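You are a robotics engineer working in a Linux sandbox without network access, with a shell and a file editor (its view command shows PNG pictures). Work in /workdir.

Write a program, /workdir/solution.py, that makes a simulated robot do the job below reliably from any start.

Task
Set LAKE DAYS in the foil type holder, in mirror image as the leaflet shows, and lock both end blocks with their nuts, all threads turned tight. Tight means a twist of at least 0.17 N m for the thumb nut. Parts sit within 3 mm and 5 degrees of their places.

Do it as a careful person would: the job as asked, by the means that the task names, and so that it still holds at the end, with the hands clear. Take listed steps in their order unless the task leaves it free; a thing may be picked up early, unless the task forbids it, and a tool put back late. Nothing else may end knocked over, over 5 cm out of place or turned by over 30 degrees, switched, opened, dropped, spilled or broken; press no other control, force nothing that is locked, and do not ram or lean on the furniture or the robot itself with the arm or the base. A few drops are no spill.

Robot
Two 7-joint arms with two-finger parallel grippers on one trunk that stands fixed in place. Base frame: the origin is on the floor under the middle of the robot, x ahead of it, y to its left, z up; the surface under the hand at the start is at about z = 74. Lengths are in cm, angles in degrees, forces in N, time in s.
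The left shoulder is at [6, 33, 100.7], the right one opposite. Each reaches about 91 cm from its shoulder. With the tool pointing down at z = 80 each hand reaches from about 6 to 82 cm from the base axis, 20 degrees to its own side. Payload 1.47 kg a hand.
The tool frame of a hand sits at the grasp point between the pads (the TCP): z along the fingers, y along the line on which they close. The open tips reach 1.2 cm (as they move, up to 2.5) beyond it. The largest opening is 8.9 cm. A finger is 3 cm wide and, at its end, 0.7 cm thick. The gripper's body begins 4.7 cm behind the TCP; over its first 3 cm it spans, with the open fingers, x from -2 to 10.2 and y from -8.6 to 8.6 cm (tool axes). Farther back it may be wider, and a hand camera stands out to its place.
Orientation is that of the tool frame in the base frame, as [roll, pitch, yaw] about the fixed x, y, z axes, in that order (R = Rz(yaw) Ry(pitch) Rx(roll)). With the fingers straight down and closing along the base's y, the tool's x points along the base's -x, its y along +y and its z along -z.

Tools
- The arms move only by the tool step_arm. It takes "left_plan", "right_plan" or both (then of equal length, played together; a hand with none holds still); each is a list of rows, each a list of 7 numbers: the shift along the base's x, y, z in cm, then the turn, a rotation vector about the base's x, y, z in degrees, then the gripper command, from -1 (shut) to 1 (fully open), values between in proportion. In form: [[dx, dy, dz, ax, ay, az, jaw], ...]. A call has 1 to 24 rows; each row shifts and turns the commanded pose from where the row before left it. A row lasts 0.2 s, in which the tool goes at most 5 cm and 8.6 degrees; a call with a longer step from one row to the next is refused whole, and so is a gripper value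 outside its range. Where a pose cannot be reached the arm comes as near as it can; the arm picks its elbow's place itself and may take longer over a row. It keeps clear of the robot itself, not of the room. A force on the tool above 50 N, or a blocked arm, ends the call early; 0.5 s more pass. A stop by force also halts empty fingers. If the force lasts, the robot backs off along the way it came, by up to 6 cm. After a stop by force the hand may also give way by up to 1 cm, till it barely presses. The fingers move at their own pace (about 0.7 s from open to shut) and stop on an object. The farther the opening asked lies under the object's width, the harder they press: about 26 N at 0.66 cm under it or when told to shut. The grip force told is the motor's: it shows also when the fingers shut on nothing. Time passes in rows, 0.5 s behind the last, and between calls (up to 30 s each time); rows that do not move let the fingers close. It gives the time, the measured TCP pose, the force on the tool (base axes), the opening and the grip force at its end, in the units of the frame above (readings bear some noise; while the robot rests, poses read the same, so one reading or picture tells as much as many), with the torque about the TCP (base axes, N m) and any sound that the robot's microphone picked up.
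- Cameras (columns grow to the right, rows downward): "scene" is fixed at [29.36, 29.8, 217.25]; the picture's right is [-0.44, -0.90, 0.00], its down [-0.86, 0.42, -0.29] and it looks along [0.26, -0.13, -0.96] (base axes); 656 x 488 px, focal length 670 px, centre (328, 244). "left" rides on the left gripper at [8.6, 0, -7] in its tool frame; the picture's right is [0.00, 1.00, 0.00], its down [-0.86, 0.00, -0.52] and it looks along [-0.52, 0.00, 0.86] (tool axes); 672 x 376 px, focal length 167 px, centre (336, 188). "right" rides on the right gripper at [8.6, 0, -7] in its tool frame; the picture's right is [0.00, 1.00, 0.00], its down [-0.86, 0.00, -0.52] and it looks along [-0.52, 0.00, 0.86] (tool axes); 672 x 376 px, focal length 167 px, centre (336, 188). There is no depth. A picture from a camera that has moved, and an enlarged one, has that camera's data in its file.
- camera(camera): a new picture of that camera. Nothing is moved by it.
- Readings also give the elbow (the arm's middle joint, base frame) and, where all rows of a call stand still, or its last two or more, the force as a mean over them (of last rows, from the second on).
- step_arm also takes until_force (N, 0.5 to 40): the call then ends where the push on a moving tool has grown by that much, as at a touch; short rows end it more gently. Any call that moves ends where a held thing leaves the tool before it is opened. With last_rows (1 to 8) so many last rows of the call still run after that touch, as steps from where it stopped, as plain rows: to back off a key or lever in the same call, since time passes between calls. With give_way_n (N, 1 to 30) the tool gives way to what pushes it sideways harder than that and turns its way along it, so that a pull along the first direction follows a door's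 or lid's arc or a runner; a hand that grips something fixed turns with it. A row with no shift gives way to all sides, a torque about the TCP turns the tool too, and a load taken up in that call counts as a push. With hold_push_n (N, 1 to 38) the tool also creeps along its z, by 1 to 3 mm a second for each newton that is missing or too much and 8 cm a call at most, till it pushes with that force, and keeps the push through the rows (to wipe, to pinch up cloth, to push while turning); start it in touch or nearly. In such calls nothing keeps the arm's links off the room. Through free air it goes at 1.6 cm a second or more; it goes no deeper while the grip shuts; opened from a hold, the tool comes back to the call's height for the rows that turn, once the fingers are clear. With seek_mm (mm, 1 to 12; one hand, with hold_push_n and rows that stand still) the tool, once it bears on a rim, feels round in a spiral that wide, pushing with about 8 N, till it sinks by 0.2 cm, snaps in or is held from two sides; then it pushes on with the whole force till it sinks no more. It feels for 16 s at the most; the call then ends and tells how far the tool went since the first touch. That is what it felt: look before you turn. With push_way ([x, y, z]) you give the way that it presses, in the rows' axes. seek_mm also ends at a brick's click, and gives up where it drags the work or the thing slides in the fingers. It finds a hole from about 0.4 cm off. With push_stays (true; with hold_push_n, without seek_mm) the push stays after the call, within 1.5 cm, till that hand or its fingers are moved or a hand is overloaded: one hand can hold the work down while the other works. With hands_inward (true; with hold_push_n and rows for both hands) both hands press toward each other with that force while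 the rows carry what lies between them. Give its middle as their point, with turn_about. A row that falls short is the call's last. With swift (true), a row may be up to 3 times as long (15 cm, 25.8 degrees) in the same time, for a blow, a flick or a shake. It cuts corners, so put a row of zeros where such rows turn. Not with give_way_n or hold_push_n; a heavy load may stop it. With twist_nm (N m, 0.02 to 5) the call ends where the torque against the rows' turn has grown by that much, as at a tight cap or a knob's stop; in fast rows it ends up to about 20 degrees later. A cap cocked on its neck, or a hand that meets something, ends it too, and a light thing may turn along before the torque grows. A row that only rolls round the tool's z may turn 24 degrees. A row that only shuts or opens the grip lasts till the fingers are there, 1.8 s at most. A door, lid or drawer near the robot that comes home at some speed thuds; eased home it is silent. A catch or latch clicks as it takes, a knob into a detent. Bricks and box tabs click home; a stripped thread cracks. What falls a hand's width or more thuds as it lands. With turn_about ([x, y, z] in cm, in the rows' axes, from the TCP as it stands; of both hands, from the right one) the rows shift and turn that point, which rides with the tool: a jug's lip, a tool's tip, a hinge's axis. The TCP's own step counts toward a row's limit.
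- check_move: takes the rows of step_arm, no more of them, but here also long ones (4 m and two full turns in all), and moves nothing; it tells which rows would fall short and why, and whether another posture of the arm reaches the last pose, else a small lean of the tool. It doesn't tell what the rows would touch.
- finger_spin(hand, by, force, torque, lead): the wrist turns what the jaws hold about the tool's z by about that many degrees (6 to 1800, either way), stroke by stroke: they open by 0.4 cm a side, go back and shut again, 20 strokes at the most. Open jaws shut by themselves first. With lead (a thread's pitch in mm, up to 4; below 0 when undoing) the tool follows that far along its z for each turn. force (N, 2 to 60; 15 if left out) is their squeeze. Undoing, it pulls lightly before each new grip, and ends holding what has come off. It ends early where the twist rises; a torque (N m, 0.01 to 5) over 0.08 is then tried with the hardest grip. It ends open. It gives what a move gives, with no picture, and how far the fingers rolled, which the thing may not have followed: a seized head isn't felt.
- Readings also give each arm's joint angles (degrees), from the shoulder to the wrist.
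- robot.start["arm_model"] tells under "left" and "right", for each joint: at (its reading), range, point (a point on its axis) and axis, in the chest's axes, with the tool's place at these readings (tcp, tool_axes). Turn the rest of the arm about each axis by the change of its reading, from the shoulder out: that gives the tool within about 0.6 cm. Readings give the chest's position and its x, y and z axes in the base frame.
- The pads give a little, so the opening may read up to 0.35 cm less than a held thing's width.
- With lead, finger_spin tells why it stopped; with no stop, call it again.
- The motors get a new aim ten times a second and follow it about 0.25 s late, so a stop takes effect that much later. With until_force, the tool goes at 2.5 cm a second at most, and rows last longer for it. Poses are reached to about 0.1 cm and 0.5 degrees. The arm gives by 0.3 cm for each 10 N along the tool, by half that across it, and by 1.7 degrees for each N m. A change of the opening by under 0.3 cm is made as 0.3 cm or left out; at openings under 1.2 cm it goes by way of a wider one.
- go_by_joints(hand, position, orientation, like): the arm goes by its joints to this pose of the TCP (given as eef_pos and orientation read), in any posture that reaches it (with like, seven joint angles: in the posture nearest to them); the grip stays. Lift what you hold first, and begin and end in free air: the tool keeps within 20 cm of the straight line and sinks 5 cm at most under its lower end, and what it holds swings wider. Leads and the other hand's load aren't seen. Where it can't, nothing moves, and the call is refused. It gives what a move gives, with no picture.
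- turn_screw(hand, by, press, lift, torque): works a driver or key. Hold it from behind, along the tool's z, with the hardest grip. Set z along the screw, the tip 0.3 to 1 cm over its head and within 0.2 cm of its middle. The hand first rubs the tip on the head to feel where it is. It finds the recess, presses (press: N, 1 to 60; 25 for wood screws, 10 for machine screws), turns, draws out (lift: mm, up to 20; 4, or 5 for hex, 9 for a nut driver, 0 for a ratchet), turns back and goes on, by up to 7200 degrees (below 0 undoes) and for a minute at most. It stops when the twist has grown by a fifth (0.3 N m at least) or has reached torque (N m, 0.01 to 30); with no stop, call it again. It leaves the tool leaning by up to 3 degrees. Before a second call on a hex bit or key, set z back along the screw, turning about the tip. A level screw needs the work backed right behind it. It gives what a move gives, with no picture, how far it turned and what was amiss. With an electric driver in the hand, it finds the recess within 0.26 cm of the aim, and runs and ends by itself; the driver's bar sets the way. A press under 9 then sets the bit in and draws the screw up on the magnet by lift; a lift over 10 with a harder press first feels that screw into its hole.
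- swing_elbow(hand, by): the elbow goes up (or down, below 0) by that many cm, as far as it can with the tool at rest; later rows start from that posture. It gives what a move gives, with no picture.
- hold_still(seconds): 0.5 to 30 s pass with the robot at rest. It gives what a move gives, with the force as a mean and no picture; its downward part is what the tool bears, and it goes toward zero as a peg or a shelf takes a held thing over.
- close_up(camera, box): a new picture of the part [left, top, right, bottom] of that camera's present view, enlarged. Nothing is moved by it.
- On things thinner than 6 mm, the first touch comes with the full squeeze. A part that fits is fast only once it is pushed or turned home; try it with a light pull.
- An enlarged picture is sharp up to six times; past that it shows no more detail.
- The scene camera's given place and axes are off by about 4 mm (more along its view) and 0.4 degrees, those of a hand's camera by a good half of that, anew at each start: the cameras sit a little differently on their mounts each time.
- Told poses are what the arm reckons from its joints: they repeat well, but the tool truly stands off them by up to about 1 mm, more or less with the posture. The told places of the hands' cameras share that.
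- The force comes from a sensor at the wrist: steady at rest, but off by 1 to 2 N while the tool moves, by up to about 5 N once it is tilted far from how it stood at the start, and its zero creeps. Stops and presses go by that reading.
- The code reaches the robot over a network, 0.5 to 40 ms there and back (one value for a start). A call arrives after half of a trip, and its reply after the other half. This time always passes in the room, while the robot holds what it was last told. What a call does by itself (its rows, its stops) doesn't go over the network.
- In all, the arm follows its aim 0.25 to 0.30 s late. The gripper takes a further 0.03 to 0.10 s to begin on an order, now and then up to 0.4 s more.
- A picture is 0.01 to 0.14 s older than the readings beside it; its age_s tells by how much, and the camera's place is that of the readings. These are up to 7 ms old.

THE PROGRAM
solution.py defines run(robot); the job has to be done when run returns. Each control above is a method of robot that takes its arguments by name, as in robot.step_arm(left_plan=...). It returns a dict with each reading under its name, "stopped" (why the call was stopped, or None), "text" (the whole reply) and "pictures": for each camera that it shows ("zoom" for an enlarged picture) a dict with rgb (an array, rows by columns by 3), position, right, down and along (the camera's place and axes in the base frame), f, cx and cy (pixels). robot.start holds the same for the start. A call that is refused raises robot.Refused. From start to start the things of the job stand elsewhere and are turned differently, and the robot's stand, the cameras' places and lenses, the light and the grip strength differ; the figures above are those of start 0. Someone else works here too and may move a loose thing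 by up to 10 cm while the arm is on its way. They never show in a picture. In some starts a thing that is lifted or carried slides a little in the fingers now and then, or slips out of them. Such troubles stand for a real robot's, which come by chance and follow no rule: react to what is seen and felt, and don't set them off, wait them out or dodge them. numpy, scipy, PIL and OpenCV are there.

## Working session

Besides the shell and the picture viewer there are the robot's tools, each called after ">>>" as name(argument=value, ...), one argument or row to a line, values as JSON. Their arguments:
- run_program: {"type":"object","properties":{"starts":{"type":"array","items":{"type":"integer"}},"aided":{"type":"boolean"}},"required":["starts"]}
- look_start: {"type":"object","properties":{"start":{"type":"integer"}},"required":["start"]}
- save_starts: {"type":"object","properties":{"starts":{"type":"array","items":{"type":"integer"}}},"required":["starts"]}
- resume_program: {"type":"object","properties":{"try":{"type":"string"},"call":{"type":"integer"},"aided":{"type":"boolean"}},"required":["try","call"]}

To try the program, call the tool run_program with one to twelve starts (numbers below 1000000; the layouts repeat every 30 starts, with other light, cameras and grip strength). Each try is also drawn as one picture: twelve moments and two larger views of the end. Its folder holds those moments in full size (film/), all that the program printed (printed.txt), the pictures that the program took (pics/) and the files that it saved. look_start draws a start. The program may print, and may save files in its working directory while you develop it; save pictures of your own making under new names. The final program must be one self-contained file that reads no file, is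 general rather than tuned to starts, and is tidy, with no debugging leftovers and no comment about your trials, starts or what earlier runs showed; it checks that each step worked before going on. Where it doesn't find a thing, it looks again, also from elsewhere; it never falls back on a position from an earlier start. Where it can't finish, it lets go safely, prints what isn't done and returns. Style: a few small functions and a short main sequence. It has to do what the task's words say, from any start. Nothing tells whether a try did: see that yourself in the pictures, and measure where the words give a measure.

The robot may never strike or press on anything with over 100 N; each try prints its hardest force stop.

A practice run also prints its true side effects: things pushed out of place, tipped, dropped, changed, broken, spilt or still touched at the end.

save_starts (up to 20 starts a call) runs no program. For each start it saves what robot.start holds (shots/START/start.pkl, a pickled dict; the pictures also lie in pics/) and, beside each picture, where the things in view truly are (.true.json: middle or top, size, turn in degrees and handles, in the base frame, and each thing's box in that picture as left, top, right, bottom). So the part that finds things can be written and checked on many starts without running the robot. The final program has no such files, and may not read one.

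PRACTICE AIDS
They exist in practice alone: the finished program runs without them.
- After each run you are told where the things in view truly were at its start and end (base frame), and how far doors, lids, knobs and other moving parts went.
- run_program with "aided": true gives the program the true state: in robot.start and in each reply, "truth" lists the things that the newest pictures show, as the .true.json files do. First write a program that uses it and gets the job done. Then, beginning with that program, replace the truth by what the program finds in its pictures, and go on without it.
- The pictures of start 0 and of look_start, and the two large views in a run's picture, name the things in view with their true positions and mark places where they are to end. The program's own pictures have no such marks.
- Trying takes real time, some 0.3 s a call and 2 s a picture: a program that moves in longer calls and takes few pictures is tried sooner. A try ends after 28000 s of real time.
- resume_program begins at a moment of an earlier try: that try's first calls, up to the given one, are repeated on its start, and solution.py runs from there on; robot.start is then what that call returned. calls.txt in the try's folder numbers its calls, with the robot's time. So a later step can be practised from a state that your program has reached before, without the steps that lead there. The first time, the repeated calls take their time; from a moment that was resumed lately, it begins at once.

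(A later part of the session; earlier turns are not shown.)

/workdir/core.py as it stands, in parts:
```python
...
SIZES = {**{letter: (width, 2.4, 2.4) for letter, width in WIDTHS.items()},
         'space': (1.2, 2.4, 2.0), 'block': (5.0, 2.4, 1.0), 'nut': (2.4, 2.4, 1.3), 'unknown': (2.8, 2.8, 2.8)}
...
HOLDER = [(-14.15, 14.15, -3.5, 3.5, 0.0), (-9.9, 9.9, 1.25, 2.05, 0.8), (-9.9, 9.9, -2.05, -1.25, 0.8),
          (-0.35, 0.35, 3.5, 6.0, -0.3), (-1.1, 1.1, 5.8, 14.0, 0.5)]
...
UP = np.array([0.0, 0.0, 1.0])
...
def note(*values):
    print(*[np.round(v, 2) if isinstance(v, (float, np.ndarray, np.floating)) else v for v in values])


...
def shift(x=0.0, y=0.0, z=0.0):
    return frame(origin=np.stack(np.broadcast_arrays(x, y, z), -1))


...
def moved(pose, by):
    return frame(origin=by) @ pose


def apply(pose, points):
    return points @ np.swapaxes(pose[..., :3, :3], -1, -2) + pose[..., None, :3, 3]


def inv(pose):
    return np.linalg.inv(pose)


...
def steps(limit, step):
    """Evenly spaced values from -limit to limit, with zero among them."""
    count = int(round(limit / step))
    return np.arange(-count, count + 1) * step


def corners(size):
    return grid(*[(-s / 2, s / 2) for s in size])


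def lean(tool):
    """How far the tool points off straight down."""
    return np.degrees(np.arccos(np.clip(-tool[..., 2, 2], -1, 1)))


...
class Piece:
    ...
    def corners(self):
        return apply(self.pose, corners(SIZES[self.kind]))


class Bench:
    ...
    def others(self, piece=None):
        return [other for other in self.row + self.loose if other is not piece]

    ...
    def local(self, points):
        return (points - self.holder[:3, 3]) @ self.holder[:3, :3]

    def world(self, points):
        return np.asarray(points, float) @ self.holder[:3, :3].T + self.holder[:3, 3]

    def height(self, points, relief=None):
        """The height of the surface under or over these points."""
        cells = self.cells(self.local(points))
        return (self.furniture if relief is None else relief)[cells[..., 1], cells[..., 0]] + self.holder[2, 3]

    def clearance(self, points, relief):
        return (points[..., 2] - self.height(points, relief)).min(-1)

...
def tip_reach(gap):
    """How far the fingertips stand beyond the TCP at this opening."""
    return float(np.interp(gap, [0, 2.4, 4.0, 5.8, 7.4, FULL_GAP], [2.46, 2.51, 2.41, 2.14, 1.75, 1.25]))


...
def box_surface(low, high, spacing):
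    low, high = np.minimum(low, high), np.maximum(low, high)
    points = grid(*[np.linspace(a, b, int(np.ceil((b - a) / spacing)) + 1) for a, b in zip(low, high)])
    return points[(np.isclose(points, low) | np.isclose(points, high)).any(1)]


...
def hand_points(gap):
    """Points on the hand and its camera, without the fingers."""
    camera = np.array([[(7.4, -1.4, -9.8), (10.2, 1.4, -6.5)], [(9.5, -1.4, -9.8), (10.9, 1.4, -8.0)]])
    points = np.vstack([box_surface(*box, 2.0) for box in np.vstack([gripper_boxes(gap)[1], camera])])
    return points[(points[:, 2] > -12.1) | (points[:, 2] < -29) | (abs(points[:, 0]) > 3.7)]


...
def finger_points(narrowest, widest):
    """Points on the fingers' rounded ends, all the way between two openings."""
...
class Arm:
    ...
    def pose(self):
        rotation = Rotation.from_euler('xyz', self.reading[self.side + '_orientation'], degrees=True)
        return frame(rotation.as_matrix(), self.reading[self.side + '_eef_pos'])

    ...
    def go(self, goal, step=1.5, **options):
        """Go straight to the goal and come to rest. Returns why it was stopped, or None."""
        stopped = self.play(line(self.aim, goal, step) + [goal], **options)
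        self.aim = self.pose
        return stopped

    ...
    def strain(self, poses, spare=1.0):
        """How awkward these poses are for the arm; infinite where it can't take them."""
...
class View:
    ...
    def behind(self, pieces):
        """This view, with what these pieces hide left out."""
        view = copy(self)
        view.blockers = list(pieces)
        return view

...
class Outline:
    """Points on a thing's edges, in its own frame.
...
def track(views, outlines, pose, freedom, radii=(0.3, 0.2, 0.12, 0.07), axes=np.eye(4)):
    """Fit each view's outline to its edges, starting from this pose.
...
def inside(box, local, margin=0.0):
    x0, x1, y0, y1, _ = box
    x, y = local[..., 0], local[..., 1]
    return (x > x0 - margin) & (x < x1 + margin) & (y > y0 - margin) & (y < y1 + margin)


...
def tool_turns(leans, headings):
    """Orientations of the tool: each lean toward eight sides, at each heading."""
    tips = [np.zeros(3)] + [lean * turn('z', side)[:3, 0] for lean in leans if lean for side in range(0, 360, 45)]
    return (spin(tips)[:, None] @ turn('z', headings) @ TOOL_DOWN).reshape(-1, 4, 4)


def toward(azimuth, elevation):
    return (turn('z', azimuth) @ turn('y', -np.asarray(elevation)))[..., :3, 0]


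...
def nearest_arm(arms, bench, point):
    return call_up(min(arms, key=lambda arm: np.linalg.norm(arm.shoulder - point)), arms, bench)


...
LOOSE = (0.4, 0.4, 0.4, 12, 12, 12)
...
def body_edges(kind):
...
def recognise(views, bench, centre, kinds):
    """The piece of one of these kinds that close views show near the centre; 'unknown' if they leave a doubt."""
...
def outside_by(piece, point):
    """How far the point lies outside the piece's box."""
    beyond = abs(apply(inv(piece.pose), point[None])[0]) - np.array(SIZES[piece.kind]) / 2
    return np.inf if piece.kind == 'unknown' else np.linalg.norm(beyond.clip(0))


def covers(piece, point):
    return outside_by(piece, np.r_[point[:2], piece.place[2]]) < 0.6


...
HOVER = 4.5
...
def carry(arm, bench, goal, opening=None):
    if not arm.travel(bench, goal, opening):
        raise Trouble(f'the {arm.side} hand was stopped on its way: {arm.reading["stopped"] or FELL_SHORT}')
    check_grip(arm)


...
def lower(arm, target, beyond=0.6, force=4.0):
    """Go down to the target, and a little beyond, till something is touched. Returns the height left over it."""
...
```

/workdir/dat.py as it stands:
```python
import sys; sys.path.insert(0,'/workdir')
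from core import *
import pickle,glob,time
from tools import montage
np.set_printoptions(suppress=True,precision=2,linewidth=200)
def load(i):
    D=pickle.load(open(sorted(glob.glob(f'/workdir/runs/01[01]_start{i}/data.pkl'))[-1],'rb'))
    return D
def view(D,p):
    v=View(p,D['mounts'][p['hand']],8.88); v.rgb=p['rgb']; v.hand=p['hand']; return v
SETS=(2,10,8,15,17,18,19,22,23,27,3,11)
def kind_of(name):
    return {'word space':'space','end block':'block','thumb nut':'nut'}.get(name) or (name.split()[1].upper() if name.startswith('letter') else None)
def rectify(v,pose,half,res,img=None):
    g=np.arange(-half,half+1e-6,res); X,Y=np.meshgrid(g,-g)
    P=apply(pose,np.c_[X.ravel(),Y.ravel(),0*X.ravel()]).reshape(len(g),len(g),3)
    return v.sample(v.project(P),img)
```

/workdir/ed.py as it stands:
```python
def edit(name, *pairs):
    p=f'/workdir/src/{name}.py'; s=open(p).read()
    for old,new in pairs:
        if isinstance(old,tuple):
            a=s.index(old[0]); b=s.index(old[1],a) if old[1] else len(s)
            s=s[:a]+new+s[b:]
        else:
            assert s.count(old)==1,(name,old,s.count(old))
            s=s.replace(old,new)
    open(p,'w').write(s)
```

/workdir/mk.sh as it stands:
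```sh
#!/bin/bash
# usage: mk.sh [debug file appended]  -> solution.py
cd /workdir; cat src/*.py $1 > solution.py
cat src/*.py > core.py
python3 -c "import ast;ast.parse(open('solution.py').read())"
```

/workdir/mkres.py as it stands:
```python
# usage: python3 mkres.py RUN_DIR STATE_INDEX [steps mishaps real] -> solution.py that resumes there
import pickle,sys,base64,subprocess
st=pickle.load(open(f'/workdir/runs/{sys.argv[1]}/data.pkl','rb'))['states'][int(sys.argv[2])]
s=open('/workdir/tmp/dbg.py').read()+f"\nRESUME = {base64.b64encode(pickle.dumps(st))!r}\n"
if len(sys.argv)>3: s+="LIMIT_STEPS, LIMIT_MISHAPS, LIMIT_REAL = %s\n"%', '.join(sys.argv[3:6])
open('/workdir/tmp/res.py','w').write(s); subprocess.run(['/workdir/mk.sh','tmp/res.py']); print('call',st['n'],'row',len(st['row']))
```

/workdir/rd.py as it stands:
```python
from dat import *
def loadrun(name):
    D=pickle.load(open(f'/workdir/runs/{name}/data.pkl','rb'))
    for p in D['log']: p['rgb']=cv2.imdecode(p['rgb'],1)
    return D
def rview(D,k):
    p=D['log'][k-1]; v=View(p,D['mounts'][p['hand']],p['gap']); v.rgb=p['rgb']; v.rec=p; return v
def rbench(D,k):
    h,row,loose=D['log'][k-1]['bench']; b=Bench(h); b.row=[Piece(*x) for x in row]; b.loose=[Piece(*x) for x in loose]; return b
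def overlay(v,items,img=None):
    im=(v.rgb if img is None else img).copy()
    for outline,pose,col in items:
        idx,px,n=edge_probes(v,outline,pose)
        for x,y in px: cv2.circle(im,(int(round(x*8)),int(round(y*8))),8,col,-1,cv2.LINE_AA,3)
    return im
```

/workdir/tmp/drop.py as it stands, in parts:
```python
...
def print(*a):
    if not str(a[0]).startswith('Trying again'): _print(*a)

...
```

View /workdir/tmp/m.png

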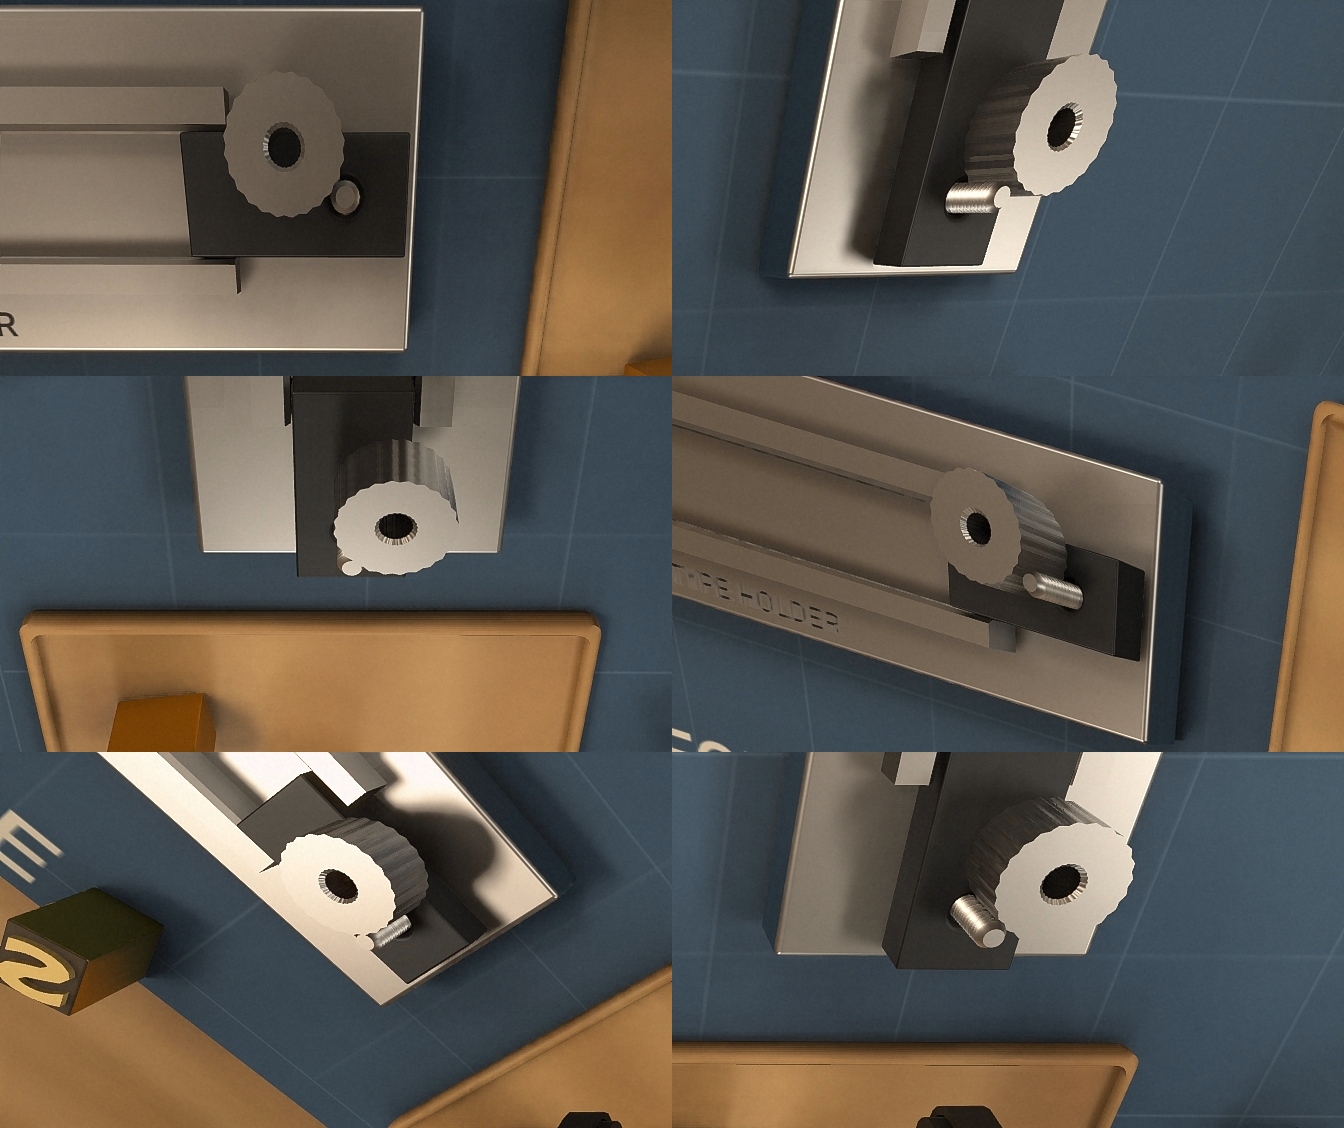

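```bash
cd /workdir && cat > tmp/e.py <<'EOF'
import sys; sys.path.insert(0,'/workdir')
from ed import edit
edit('f_shapes', ("    reach = 1.6 if kind == 'block' else 0.8\n", "    reach = 1.6 if kind == 'block' or inside(HOLDER[0], bench.local(centre)) else 0.8\n"),
("""    outlines = [Outline(body_edges(kind))] * len(views)
    poses = [track(views, outlines, start, LOOSE) for start in starts[:3]]
""","""    outlines = [Outline(body_edges(kind))] * len(views)
    starts = sorted(starts, key=lambda start: is_taken(bench, start[:3, 3]))
    poses = [track(views, outlines, start, LOOSE) for start in starts[:3]]
"""),
("def find_body(", '''def outside_by(piece, point):
    """How far the point lies outside the piece's box."""
    beyond = abs(apply(inv(piece.pose), point[None])[0]) - np.array(SIZES[piece.kind]) / 2
    return np.inf if piece.kind == 'unknown' else np.linalg.norm(beyond.clip(0))


def is_taken(bench, point):
    """Whether a known piece leaves no room for the middle of another at this point."""
    return any(outside_by(piece, point) < 0.4 for piece in bench.others())


def find_body('''))
edit('g_stock', (("def outside_by(", "def covers("), ""),
("any(outside_by(other, piece.place) < 0.4 for other in bench.others())", "is_taken(bench, piece.place)"))
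edit('i_act', ("def measure_hold(", '''def drag_aside(arm, bench, piece):
    """Draw a piece a little toward open ground, with the shut fingertips pressed on its top."""
    relief = bench.relief(without=piece)
    body = apply(piece.pose, box_surface(*corners(SIZES[piece.kind])[[0, -1]], 0.4))
    top = body[body[:, 2] > body[:, 2].max() - 0.2]
    ways = DRAG * toward(np.arange(0, 360, 30), 0)
    swept = body + np.multiply.outer(np.linspace(0.25, 1.25, 5), ways)[:, :, None]
    blocked = (swept[..., 2] < bench.height(swept, relief) - 0.1).mean((0, 2))
    off_the_middle = np.linalg.norm(bench.local(piece.place + ways), axis=-1)
    way = ways[np.argmin(blocked + 0.002 * off_the_middle + CHANCE.uniform(0, 0.03, len(ways)))]
    tools = moved(tool_turns((15, 30), steps(165, 15)) @ shift(z=-tip_reach(0)), top[:, None]).reshape(-1, 4, 4)
    hand = apply(tools, np.vstack([finger_points(0, 0), hand_points(0)]))
    room = np.min([bench.clearance(hand + part * way, relief) for part in (0, 0.5, 1)], 0)
    aside = np.linalg.norm(apply(tools, tip_reach(0) * UP[None])[:, 0] - top.mean(0), axis=-1)
    costs = np.where(room > 0.1, arm.strain(tools) + lean(tools) / 5 + aside, np.inf)
    note('  drag', bench.local(piece.place), bench.local(bench.holder[:3, 3] + way), blocked, costs.min(), room[costs.argmin()], aside[costs.argmin()])
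    if np.isfinite(costs).any():
        tool = tools[costs.argmin()]
        carry(arm, bench, moved(tool, HOVER * UP), 0.0)
        lower(arm, tool)
        arm.go(moved(arm.aim, -0.12 * UP))
        note('  pressed', arm.force)
        arm.go(moved(arm.aim, way), 0.3, until_force=8.0)
        note('  dragged', arm.pose[:3, 3] - tool[:3, 3], arm.force, bool(arm.reading['stopped']))


def measure_hold('''),
("LANDING = 0.4\n", "LANDING = 0.4\nDRAG = 3.5\nCHANCE = np.random.default_rng(0)\n"))
edit('z_main', ("""    if not plan:
        bench.loose.remove(piece)
""","""    if not plan:
        drag_aside(nearest_arm(arms, bench, piece.place), bench, piece)
        bench.loose.remove(piece)
"""))
EOF
python3 tmp/e.py && ./mk.sh && cat > tmp/x.py <<'EOF'
import sys; sys.path.insert(0,'/workdir')
from rd import *
D=loadrun('028_start53')
for ks in (range(139,145),range(203,209)):
    b=rbench(D,ks[0])
    vs=[rview(D,k).behind(o for o in b.others() if o.kind!='unknown') for k in ks]
    c=b.world((12.45,0,2.0))
    for n in (2,3,4,6):
        t=time.time(); p=recognise(vs[:n],b,c,['nut']); print(n,p.kind,b.local(p.place),p.pose[2,:3],round(p.clear,2),round(time.time()-t,1))
EOF
python3 tmp/x.py; python3 mkres.py 028_start64 23 13 6 2500
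```

```text
2 nut [11.17  0.82  1.74] [-0.  0.  1.] 0.78 7.2
3 nut [11.17  0.84  1.73] [-0. -0.  1.] 0.7 11.9
4 nut [11.19  0.85  1.71] [-0. -0.  1.] 0.65 15.6
6 nut [11.19  0.88  1.68] [-0.  0.  1.] 0.67 26.6
2 nut [11.33  0.99  1.74] [-0. -0.  1.] 0.76 8.9
3 nut [11.34  1.01  1.72] [0. 0. 1.] 0.69 13.2
4 nut [11.35  1.03  1.7 ] [ 0. -0.  1.] 0.64 15.3
6 nut [11.37  1.06  1.68] [-0.  0.  1.] 0.66 25.6
call 736 row 11
```

>>> resume_program(
  try="028_start64",
  call=736,
)

```text
start 64: the program ran to its end; ended at 2246 s after 150 calls; force stops 0; side effects: none; picture: runs/029_start64/film.png
truly, at the start (base frame, cm): letter l type middle [68.1, 27.3, 76.4], turned -105.0 degrees; letter a type middle [46.9, -19.0, 75.2], turned -32.0 degrees; letter k type middle [76.0, 40.0, 76.4], turned 5.0 degrees; letter e type middle [53.5, -17.4, 76.4], turned 68.0 degrees; word space middle [54.5, -24.8, 76.6], turned -9.0 degrees; letter d type middle [77.1, 34.5, 76.4], turned 31.0 degrees; letter a type middle [63.9, 26.4, 76.8], turned 32.0 degrees; letter y type middle [46.8, -26.9, 75.2], turned -87.0 degrees; letter s type middle [75.5, -40.3, 76.4], turned -167.0 degrees; end block middle [72.5, -33.4, 76.5], turned -90.0 degrees; end block middle [72.5, 32.6, 76.5], turned -90.0 degrees; thumb nut middle [66.6, -43.7, 75.8], turned -124.0 degrees; thumb nut middle [77.0, 18.0, 75.8], turned -16.0 degrees; type holder middle [65.2, -1.5, 77.0], turned -90.0 degrees; letter r type middle [55.8, -34.8, 76.8], turned -90.0 degrees; blue job board middle [75.5, -1.5, 75.0], turned -90.0 degrees
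truly, at the end (base frame, cm): letter l type middle [60.0, -9.6, 78.0], turned -90.0 degrees; letter a type middle [60.0, -7.6, 78.0], turned -90.0 degrees; letter k type middle [60.0, -5.4, 78.0], turned -90.0 degrees; letter e type middle [60.0, -3.5, 78.0], turned -90.0 degrees; word space middle [60.0, -2.0, 77.8], turned 90.0 degrees; letter d type middle [60.0, -0.3, 78.0], turned -89.0 degrees; letter a type middle [60.0, 1.9, 78.0], turned -90.0 degrees; letter y type middle [60.0, 4.2, 78.0], turned -90.0 degrees; letter s type middle [60.0, 6.3, 78.0], turned -90.0 degrees; end block middle [60.0, -12.9, 77.3], turned -90.0 degrees; end block middle [60.0, 9.9, 77.3], turned 90.0 degrees; thumb nut middle [60.0, -13.9, 78.4], turned -123.0 degrees; thumb nut middle [60.0, 11.0, 78.4], turned -32.0 degrees; letter r type middle [55.8, -34.8, 76.8], turned -90.0 degrees; letter n type middle [55.8, 26.0, 76.8], turned -90.0 degrees
1 mishaps
set 13 sim 2246 real 1366 pics 55
```

```bash
cd /workdir; cut -c1-220 runs/029_start64/log.txt | head -60
```

```text
[0s c736 p0] HOLDER [60.03 -1.42 76.8 ] -90.01
[0s c736 p0] STOCK R:0.00 nut:0.00 F:0.00 N:0.00 block:0.00 {}
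[0s c736 p0] STATE 0
[0s c736 p0]   drag [-11.31   1.07   1.31] [-3.03  1.75  0.  ] [0.02 0.01 0.01 0.05 0.04 0.04 0.07 0.13 0.34 0.45 0.19 0.07] 0.8 0.45 0.19
[1688s c738 p0]   lower [ 0.02 -0.02 -0.08] [0.1 0.2 0. ] 0.0 True
[1689s c739 p0]   pressed [-0.4  0.4  2.3]
[1692s c740 p0]   dragged [ 1.83  2.99 -0.19] [ 0.4  0.2 -0.4] False
[1692s c740 p0] TROUBLE no grasp is free for an end block
[1703s c747 p3] row [ 0.02 -0.05  0.03] block:+0.00(0.92) nut:-0.00(0.81) L:+0.05(0.97) A:+0.12(0.98) K:+0.04(0.98) E:+0.07(0.98) space:+0.08(0.93) D:+0.05(0.98) A:+0.07(0.98) Y:+0.06(0.98) S:+0.10(0.98)
[1770s c788 p27]   inspect [-12.2   0.7   1.1] 4 block 0.74 0.0 [0.   0.65 0.76]
[1895s c800 p33]   inspect [-13.42  -0.75   1.1 ] 6 unknown 0.51 0.0 [-1.   -0.05 -0.02]
[1895s c800 p33] STATE 1
[1895s c800 p33] MOVE block right False [-11.61   1.4    1.15] 19.75 30.0 1747.8
[1937s c804 p34]   again block [-0.07  0.06  0.  ] 1.28 0.8 0.0
[1940s c805 p34]   grasp [ 0.01 -0.    0.03] [-0.1  1.   0.2] False
[1941s c806 p34]   grip 5.0 4.99 [-0.2  0.8  0.3]
[1950s c809 p34]   lower [-0.01 -0.02  0.09] [0.3 0.7 2.8] 4.99 True
[1959s c815 p36]   inspect [ 10.59 -18.02  -1.6 ] 2 block 0.81 0.0 [-0.  1.  0.]
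[1959s c815 p36] STATE 2
[1959s c815 p36] MOVE block right False [ 10.52 -18.07  -1.6 ] 30.0 45.0 1959.3
[1978s c819 p37]   again block [-0.09 -0.06  0.  ] 0.25 0.83 0.0
[1981s c820 p37]   grasp [-0.04  0.06 -0.07] [0.3 0.7 2.4] False
[1982s c821 p37]   grip 5.0 4.99 [0.6 0.6 2.7]
[1991s c824 p37]   lower [ 0.08 -0.03 -0.06] [-0.4  1.2 -0.5] 4.99 True
[2006s c832 p39]   inspect [ -1.41 -18.03  -2.01] 2 block 0.79 0.0 [-0.  0.  1.]
[2006s c832 p39] STATE 3
[2006s c832 p39] MOVE block right True [ -1.41 -17.97  -2.3 ] 0.0 0.0 1999.3
[2017s c835 p40]   again block [-0.11  0.06  0.  ] 0.02 0.84 0.0
[2020s c836 p40]   grasp [-0.07 -0.02 -0.09] [0.3 0.6 0.9] False
[2021s c837 p40]   grip 2.4 2.39 [0.1 0.7 0.7]
[2025s c840 p41]   hold block [-0.13 -0.01  0.11] -0.75 far 0.17 aside 0.03 0.82 0.0 2.39
[2025s c841 p42]   holder [ 0.1  -0.03] 0.07 0.72
[2030s c844 p42]   lower [ 0.01 -0.06  0.01] [0.5 0.6 1.3] 2.39 True
[2037s c850 p45] row [ 0.04 -0.05 -0.  ] block:+0.00(0.92) nut:-0.01(0.78) L:+0.04(0.97) A:+0.12(0.98) K:+0.05(0.98) E:+0.08(0.99) space:+0.09(0.92) D:+0.05(0.98) A:+0.07(0.98) Y:+0.06(0.98) S:+0.10(0.99) block:+0.05(0.7
[2037s c850 p45] STATE 4
[2037s c850 p45] MOVE nut left True [-19.41  17.02  -0.95] 7.5 7.5 2012.6
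[2047s c853 p46]   again nut [-0.02  0.03  0.  ] 0.03 0.74 0.0
[2050s c854 p46]   grasp [-0.01  0.03 -0.06] [ 0.4  0.2 -0.1] False
[2051s c855 p46]   grip 2.4 2.29 [ 0.2  0.3 -0.2]
[2054s c858 p47]   hold nut [ 0.03  0.01 -0.03] -0.49 far -0.05 aside 0.01 0.68 0.0 2.29
[2054s c859 p48]   holder [0.13 0.02] -0.03 0.69
[2059s c862 p48]   lower [-0.03  0.05  0.  ] [-0.1  1.1 -0.6] 2.29 True
[2061s c864 p48] STATE 5
[2068s c868 p50]   nut [-12.35   0.02   2.3 ] 0.72
[2072s c869 p50]   lower [ 0.01 -0.   -0.08] [ 0.1 -0.1 -0.7] 3.12 False
[2111s c870 p50]   spin None [-0.03  0.03 -0.19] [ 0.5 -0.1 -0.3] 3.51 720.0
[2113s c871 p50]   lower [0.02 0.02 0.02] [ 0.5  0.  -0.4] 3.2 False
[2160s c872 p50]   spin None [ 0.    0.01 -0.38] [ 0.3  0.1 -0.4] 3.51 720.0
[2162s c873 p50]   lower [-0.01 -0.02  0.04] [ 0.3 -0.1 -0.5] 3.2 False
[2209s c874 p50]   spin None [-0.06 -0.   -0.57] [ 0.3 -0.2 -0.7] 3.51 720.0
[2210s c875 p50]   lower [-0.03  0.01  0.01] [ 0.  -0.1 -0.2] 3.2 False
[2230s c876 p50]    STOP finger_spin the twist at the wrist rose to the torque asked for
[2230s c876 p50]   spin the twist at the wrist rose to the torque asked for [-0.05  0.02 -0.56] [ 0.4  0.1 -0.6] 3.51 1.0
[2237s c881 p52]   nut [-12.38   0.01   1.64] 0.68
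[2241s c885 p55] row [0.09 0.01 0.02] block:+0.00(0.91) nut:-0.01(0.78) L:+0.04(0.98) A:+0.11(0.99) K:+0.05(0.98) E:+0.08(0.98) space:+0.08(0.91) D:+0.05(0.98) A:+0.06(0.99) Y:+0.07(0.99) S:+0.11(0.98) block:-0.00(0.86) 
```

```bash
cd /workdir && show(){ grep -B$3 -A$4 -m1 "$2" runs/028_start$1/log.txt | cut -c1-200; echo ------; }; show 74 "space is out" 14 8; show 78 "E is not in the fingers" 8 3; show 78 "E is out of its" 14 8; show 57 "did not shut" 8 3; show 61 "block is not where" 8 6;  show 78 "S is not in the fingers" 8 3
```

```text
[1263s c549 p250] row [ 0.   -0.03 -0.04] block:-0.00(0.90) nut:-0.02(0.73) L:+0.03(0.99) A:+0.06(0.99) K:-0.01(0.98) E:+0.01(0.99)
[1263s c549 p250] STATE 14
[1263s c549 p250] MOVE space left True [  2.83 -14.1   -1.8 ] 7.5 7.5 1263.4
[1268s c551 p251]   again space [-0.01  0.02  0.  ] 0.32 0.77 0.0
[1271s c552 p251]   grasp [ 0.03  0.   -0.  ] [0.3 0.3 0.6] False
[1272s c553 p251]   grip 2.4 2.39 [0.4 0.2 0.8]
[1278s c556 p252]   hold space [-0.17 -0.03  0.14] -1.2 far 0.21 aside 0.06 0.86 0.0 2.39
[1278s c557 p253]   holder [-0.06  0.02] -0.13 0.78
[1284s c560 p253]   lower [-0.01  0.01  0.04] [ 0.1 -0.6  1.7] 2.39 True
[1284s c561 p254]   hold space [ 0.27  0.02 -0.14] 6.19 far -0.27 aside 0.14 0.78 0.0 2.39
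[1284s c562 p255]   holder [-0.08  0.01] -0.15 0.76
[1284s c562 p255]   slide [-0.3  -0.02 -0.05] 0.25 [ 0.1 -0.6  1.7]
[1285s c563 p255]   slid 0.01 [ 0.2 -0.5  1.7]
[1293s c569 p258] row [-0.01 -0.01 -0.04] block:-0.00(0.90) nut:-0.02(0.71) L:+0.04(0.99) A:+0.06(0.99) K:-0.01(0.99) E:+0.02(0.99) space:-0.27(0.86)
[1293s c569 p258] TROUBLE the word space is out of its place in the holder
[1298s c575 p261] row [-0.   -0.04 -0.03] block:+0.00(0.90) nut:-0.01(0.75) L:+0.04(0.99) A:+0.05(0.98) K:-0.02(0.98) E:+0.01(0.98)
[1327s c606 p281] STATE 15
[1327s c606 p281] MOVE space left True [0.19 0.01 1.  ] 7.5 7.5 1314.9
[1341s c609 p282]   again space [-0.02 -0.01  0.  ] 0.16 0.88 0.0
[1344s c610 p282]   grasp [ 0.01  0.05 -0.09] [ 0.2 -0.6  1.7] False
[1345s c611 p282]   grip 2.4 2.39 [ 0.2 -0.6  1.6]
[1348s c614 p283]   hold space [-0.15 -0.03  0.18] 0.17 far 0.23 aside 0.03 0.86 0.0 2.39
[1348s c615 p284]   holder [-0.04 -0.01] -0.14 0.78
------
[1032s c517 p246]   lower [ 0.01  0.04 -0.06] [ 0.6 -0.6  0.6] 1.76 True
[1040s c523 p248]   inspect [ 15.58 -18.1   -1.6 ] 2 E 0.73 0.88 [ 0. -1. -0.]
[1040s c523 p248] STATE 14
[1040s c523 p248] MOVE E left False [ 15.48 -18.12  -1.6 ] 52.5 37.5 981.0
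[1057s c526 p249]   again E [ 0.06 -0.03  0.  ] 0.74 0.8 0.0
[1060s c527 p249]   grasp [-0.    0.01 -0.06] [-0.3 -0.5  0.2] False
[1062s c528 p249]   grip 1.75 1.76 [-0.2 -1.   0.2]
[1064s c529 p249]    STOP step_arm stopped in row 4 (left hand): the held thing left the tool; the commanded pose is now the measured one
[1064s c529 p249] TROUBLE the type E is not in the fingers as it should be
[1075s c536 p252] row [ 0.06 -0.06 -0.06] block:+0.00(0.83) nut:-0.01(0.69) L:+0.07(0.99) A:+0.10(0.99) K:-0.05(0.99)
[1149s c579 p278]   inspect [ 16.12 -18.51  -1.7 ] 6 E 0.68 0.81 [ 0. -1.  0.]
[1149s c579 p278] STATE 15
------
[1196s c594 p281]   inspect [ -8.42 -18.06  -1.6 ] 2 E 0.67 0.95 [-0.  0.  1.]
[1196s c594 p281] STATE 16
[1196s c594 p281] MOVE E left True [ -8.46 -18.04  -1.6 ] 7.5 7.5 1196.3
[1203s c597 p282]   again E [-0.05 -0.07  0.  ] 0.31 0.72 0.91
[1206s c598 p282]   grasp [ 0.07  0.03 -0.04] [-0.8 -1.2  0.5] False
[1208s c599 p282]   grip 2.4 2.4 [-0.9 -1.2  0.5]
[1214s c602 p283]   hold E [0.01 0.   0.06] 0.14 far 0.04 aside 0.05 0.69 0.66 2.4
[1214s c603 p284]   holder [ 0.   -0.07] 0.16 0.75
[1220s c606 p284]   lower [ 0.05 -0.04 -0.03] [-0.5 -1.   0.6] 2.4 True
[1220s c607 p285]   hold E [ 0.33 -0.01 -0.03] 8.31 far -0.22 aside 0.24 0.6 0.79 2.4
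[1220s c608 p286]   holder [ 0.02 -0.05] 0.16 0.73
[1220s c608 p286]   slide [-0.03  0.02 -0.03] -0.0 [-0.5 -1.   0.6]
[1222s c610 p286]   slid -0.03 [-0.7 -0.9  0.4]
[1229s c616 p289] row [ 0.03 -0.04 -0.04] block:-0.00(0.85) nut:-0.01(0.60) L:+0.07(0.99) A:+0.10(0.99) K:-0.03(1.00) E:-0.19(0.99)
[1229s c616 p289] TROUBLE the type E is out of its place in the holder
[1234s c622 p292] row [ 0.05 -0.08 -0.07] block:+0.00(0.84) nut:-0.01(0.68) L:+0.06(0.99) A:+0.10(0.99) K:-0.04(0.99)
[1264s c653 p312] STATE 17
[1264s c653 p312] MOVE E left True [ 1.77 -0.01  1.2 ] 0.0 0.0 1251.1
[1280s c656 p313]   again E [-0.05 -0.04  0.  ] 0.43 0.76 0.95
[1282s c657 p313]   grasp [-0.05  0.05 -0.07] [-0.6 -1.   0.1] False
[1284s c658 p313]   grip 2.4 2.4 [ 0.  -1.1  1. ]
[1287s c661 p314]   hold E [-0.1  -0.02  0.08] 0.2 far 0.12 aside 0.03 0.72 0.74 2.4
[1287s c662 p315]   holder [ 0.03 -0.04] 0.14 0.76
------
[451s c150 p59] TROUBLE the left hand was stopped on its way: the arm fell short
[458s c156 p62] row [ 0.03 -0.03 -0.01] block:-0.02(0.71) nut:-0.00(0.72)
[510s c194 p85]   inspect [-36.19 -12.83  -1.7 ] 3 L 0.78 0.91 [-0. -1. -0.]
[510s c194 p85] STATE 5
[510s c194 p85] MOVE L left False [-36.38 -13.04  -1.6 ] 15.0 15.0 510.3
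[523s c196 p86]   again L [ 0.01 -0.05  0.  ] 0.63 0.78 0.92
[526s c197 p86]   grasp [ 0.03 -0.03 -0.09] [ 0.3 -0.3  0.6] False
[527s c198 p86]   grip 1.6 0.88 [ 0.3 -0.2  0.1]
[527s c198 p86] TROUBLE the fingers did not shut squarely on the type L
[533s c204 p89] row [ 0.04 -0.04 -0.01] block:-0.02(0.71) nut:-0.01(0.72)
[585s c242 p112]   inspect [-42.65 -16.92  -1.7 ] 3 L 0.76 0.95 [ 0. -1. -0.]
[585s c242 p112] STATE 6
------
[1215s c578 p247] TROUBLE the left hand was stopped on its way: the arm fell short
[1221s c584 p250] row [ 0.03 -0.06 -0.  ] block:+0.00(0.89) nut:-0.03(0.75) L:+0.02(0.99) A:-0.01(0.98) K:+0.01(0.98) E:+0.02(0.98) space:+0.04(0.89) D:+0.01(0.98) A:+0.01(0.98) Y:-0.01(0.98) S:+0.04(
[1284s c624 p274]   inspect [-12.     0.09   1.1 ] 4 unknown 0.33 0.0 [-1.    0.01 -0.06]
[1321s c628 p276]   inspect [-26.4    7.87  -0.5 ] 2 block 0.73 0.0 [ 0.   -0.29  0.96]
[1361s c638 p281]   inspect [-9.71 -0.18  1.1 ] 5 unknown 0.43 0.0 [-1.    0.04 -0.03]
[1361s c638 p281] STATE 19
[1361s c638 p281] MOVE block left False [-26.51   7.75  -0.81] 2.13 15.0 1361.4
[1390s c640 p282]   again block [0.08 0.03 0.  ] 1.13 0.26 0.0
[1390s c640 p282] TROUBLE an end block is not where it was
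[1396s c646 p285] row [ 0.05 -0.07 -0.  ] block:+0.00(0.90) nut:-0.03(0.74) L:+0.02(0.99) A:-0.01(0.99) K:+0.00(0.98) E:+0.02(0.98) space:+0.02(0.89) D:+0.00(0.98) A:-0.01(0.99) Y:-0.02(0.98) S:+0.03(
[1459s c686 p309]   inspect [-12.01   0.1    1.1 ] 4 unknown 0.36 0.0 [-0.03  1.   -0.04]
[1495s c690 p311]   inspect [-19.8   11.67  -0.5 ] 2 block 0.69 0.0 [-0. -0.  1.]
[1502s c694 p313]   inspect [-9.72 -0.18  1.1 ] 2 unknown 0.47 0.0 [-0.02  1.    0.09]
[1502s c694 p313] STATE 20
[1502s c694 p313] MOVE block left False [-19.84  11.7   -1.1 ] 7.5 7.5 1501.6
------
[1956s c1050 p493]   slid -0.05 [-1.4 -1.   1.3]
[1963s c1056 p496] row [ 0.04 -0.04 -0.08] block:-0.00(0.84) nut:-0.01(0.61) L:+0.07(0.99) A:+0.11(0.99) K:+0.03(1.00) E:+0.02(0.96) space:+0.08(0.85) D:+0.04(0.99) A:+0.01(0.99) Y:+0.01(0.99)
[1963s c1056 p496] STATE 30
[1963s c1056 p496] MOVE S left True [  3.97 -10.72  -0.4 ] 0.0 0.0 1963.3
[1968s c1058 p497]   again S [-0.01 -0.05  0.  ] 0.74 0.73 0.97
[1971s c1059 p497]   grasp [ 0.    0.04 -0.03] [-1.3 -1.5  1. ] False
[1972s c1060 p497]   grip 2.4 2.4 [-1.5 -1.7  1.3]
[1973s c1061 p497]    STOP step_arm stopped in row 4 (left hand): the held thing left the tool; the commanded pose is now the measured one
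[1973s c1061 p497] TROUBLE the type S is not in the fingers as it should be
[1980s c1067 p500] row [ 0.04 -0.05 -0.04] block:-0.00(0.84) nut:-0.02(0.61) L:+0.07(0.99) A:+0.10(0.99) K:+0.02(0.99) E:+0.03(0.98) space:+0.08(0.87) D:+0.04(0.99) A:+0.01(0.99) Y:+0.01(0.99)
[2026s c1103 p522]   inspect [-10.61   0.11   1.1 ] 2 unknown 0.31 0.0 [-1.    0.01  0.01]
[2039s c1109 p525]   inspect [-12.75  -0.13   3.2 ] 3 unknown 0.39 0.0 [ 0.09 -0.    1.  ]
------
```

```bash
cd /workdir && python3 - <<'EOF'
from ed import edit
edit('i_act', ("arm.go(moved(arm.aim, way), 0.3, until_force=8.0)", "arm.go(moved(arm.aim, way - 0.15 * UP), 0.3, until_force=8.0)"))
EOF
./mk.sh; python3 final.py; cp solution.py tmp/solution_030.py; rm -rf tmp/src_030; cp -r src tmp/src_030; grep -c "note(" solution.py; sed -n '/^def drag_aside/,/^def measure_hold/p' solution.py
```

```text
1775 lines False
0
def drag_aside(arm, bench, piece):
    """Draw a piece a little toward open ground, with the shut fingertips pressed on its top."""
    relief = bench.relief(without=piece)
    body = apply(piece.pose, box_surface(*corners(SIZES[piece.kind])[[0, -1]], 0.4))
    top = body[body[:, 2] > body[:, 2].max() - 0.2]
    ways = DRAG * toward(np.arange(0, 360, 30), 0)
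    swept = body + np.multiply.outer(np.linspace(0.25, 1.25, 5), ways)[:, :, None]
    blocked = (swept[..., 2] < bench.height(swept, relief) - 0.1).mean((0, 2))
    off_the_middle = np.linalg.norm(bench.local(piece.place + ways), axis=-1)
    way = ways[np.argmin(blocked + 0.002 * off_the_middle + CHANCE.uniform(0, 0.03, len(ways)))]
    tools = moved(tool_turns((15, 30), steps(165, 15)) @ shift(z=-tip_reach(0)), top[:, None]).reshape(-1, 4, 4)
    hand = apply(tools, np.vstack([finger_points(0, 0), hand_points(0)]))
    room = np.min([bench.clearance(hand + part * way, relief) for part in (0, 0.5, 1)], 0)
    aside = np.linalg.norm(apply(tools, tip_reach(0) * UP[None])[:, 0] - top.mean(0), axis=-1)
    costs = np.where(room > 0.1, arm.strain(tools) + lean(tools) / 5 + aside, np.inf)
    if np.isfinite(costs).any():
        tool = tools[costs.argmin()]
        carry(arm, bench, moved(tool, HOVER * UP), 0.0)
        lower(arm, tool)
        arm.go(moved(arm.aim, -0.12 * UP))
        arm.go(moved(arm.aim, way - 0.15 * UP), 0.3, until_force=8.0)


def measure_hold(arm):
```

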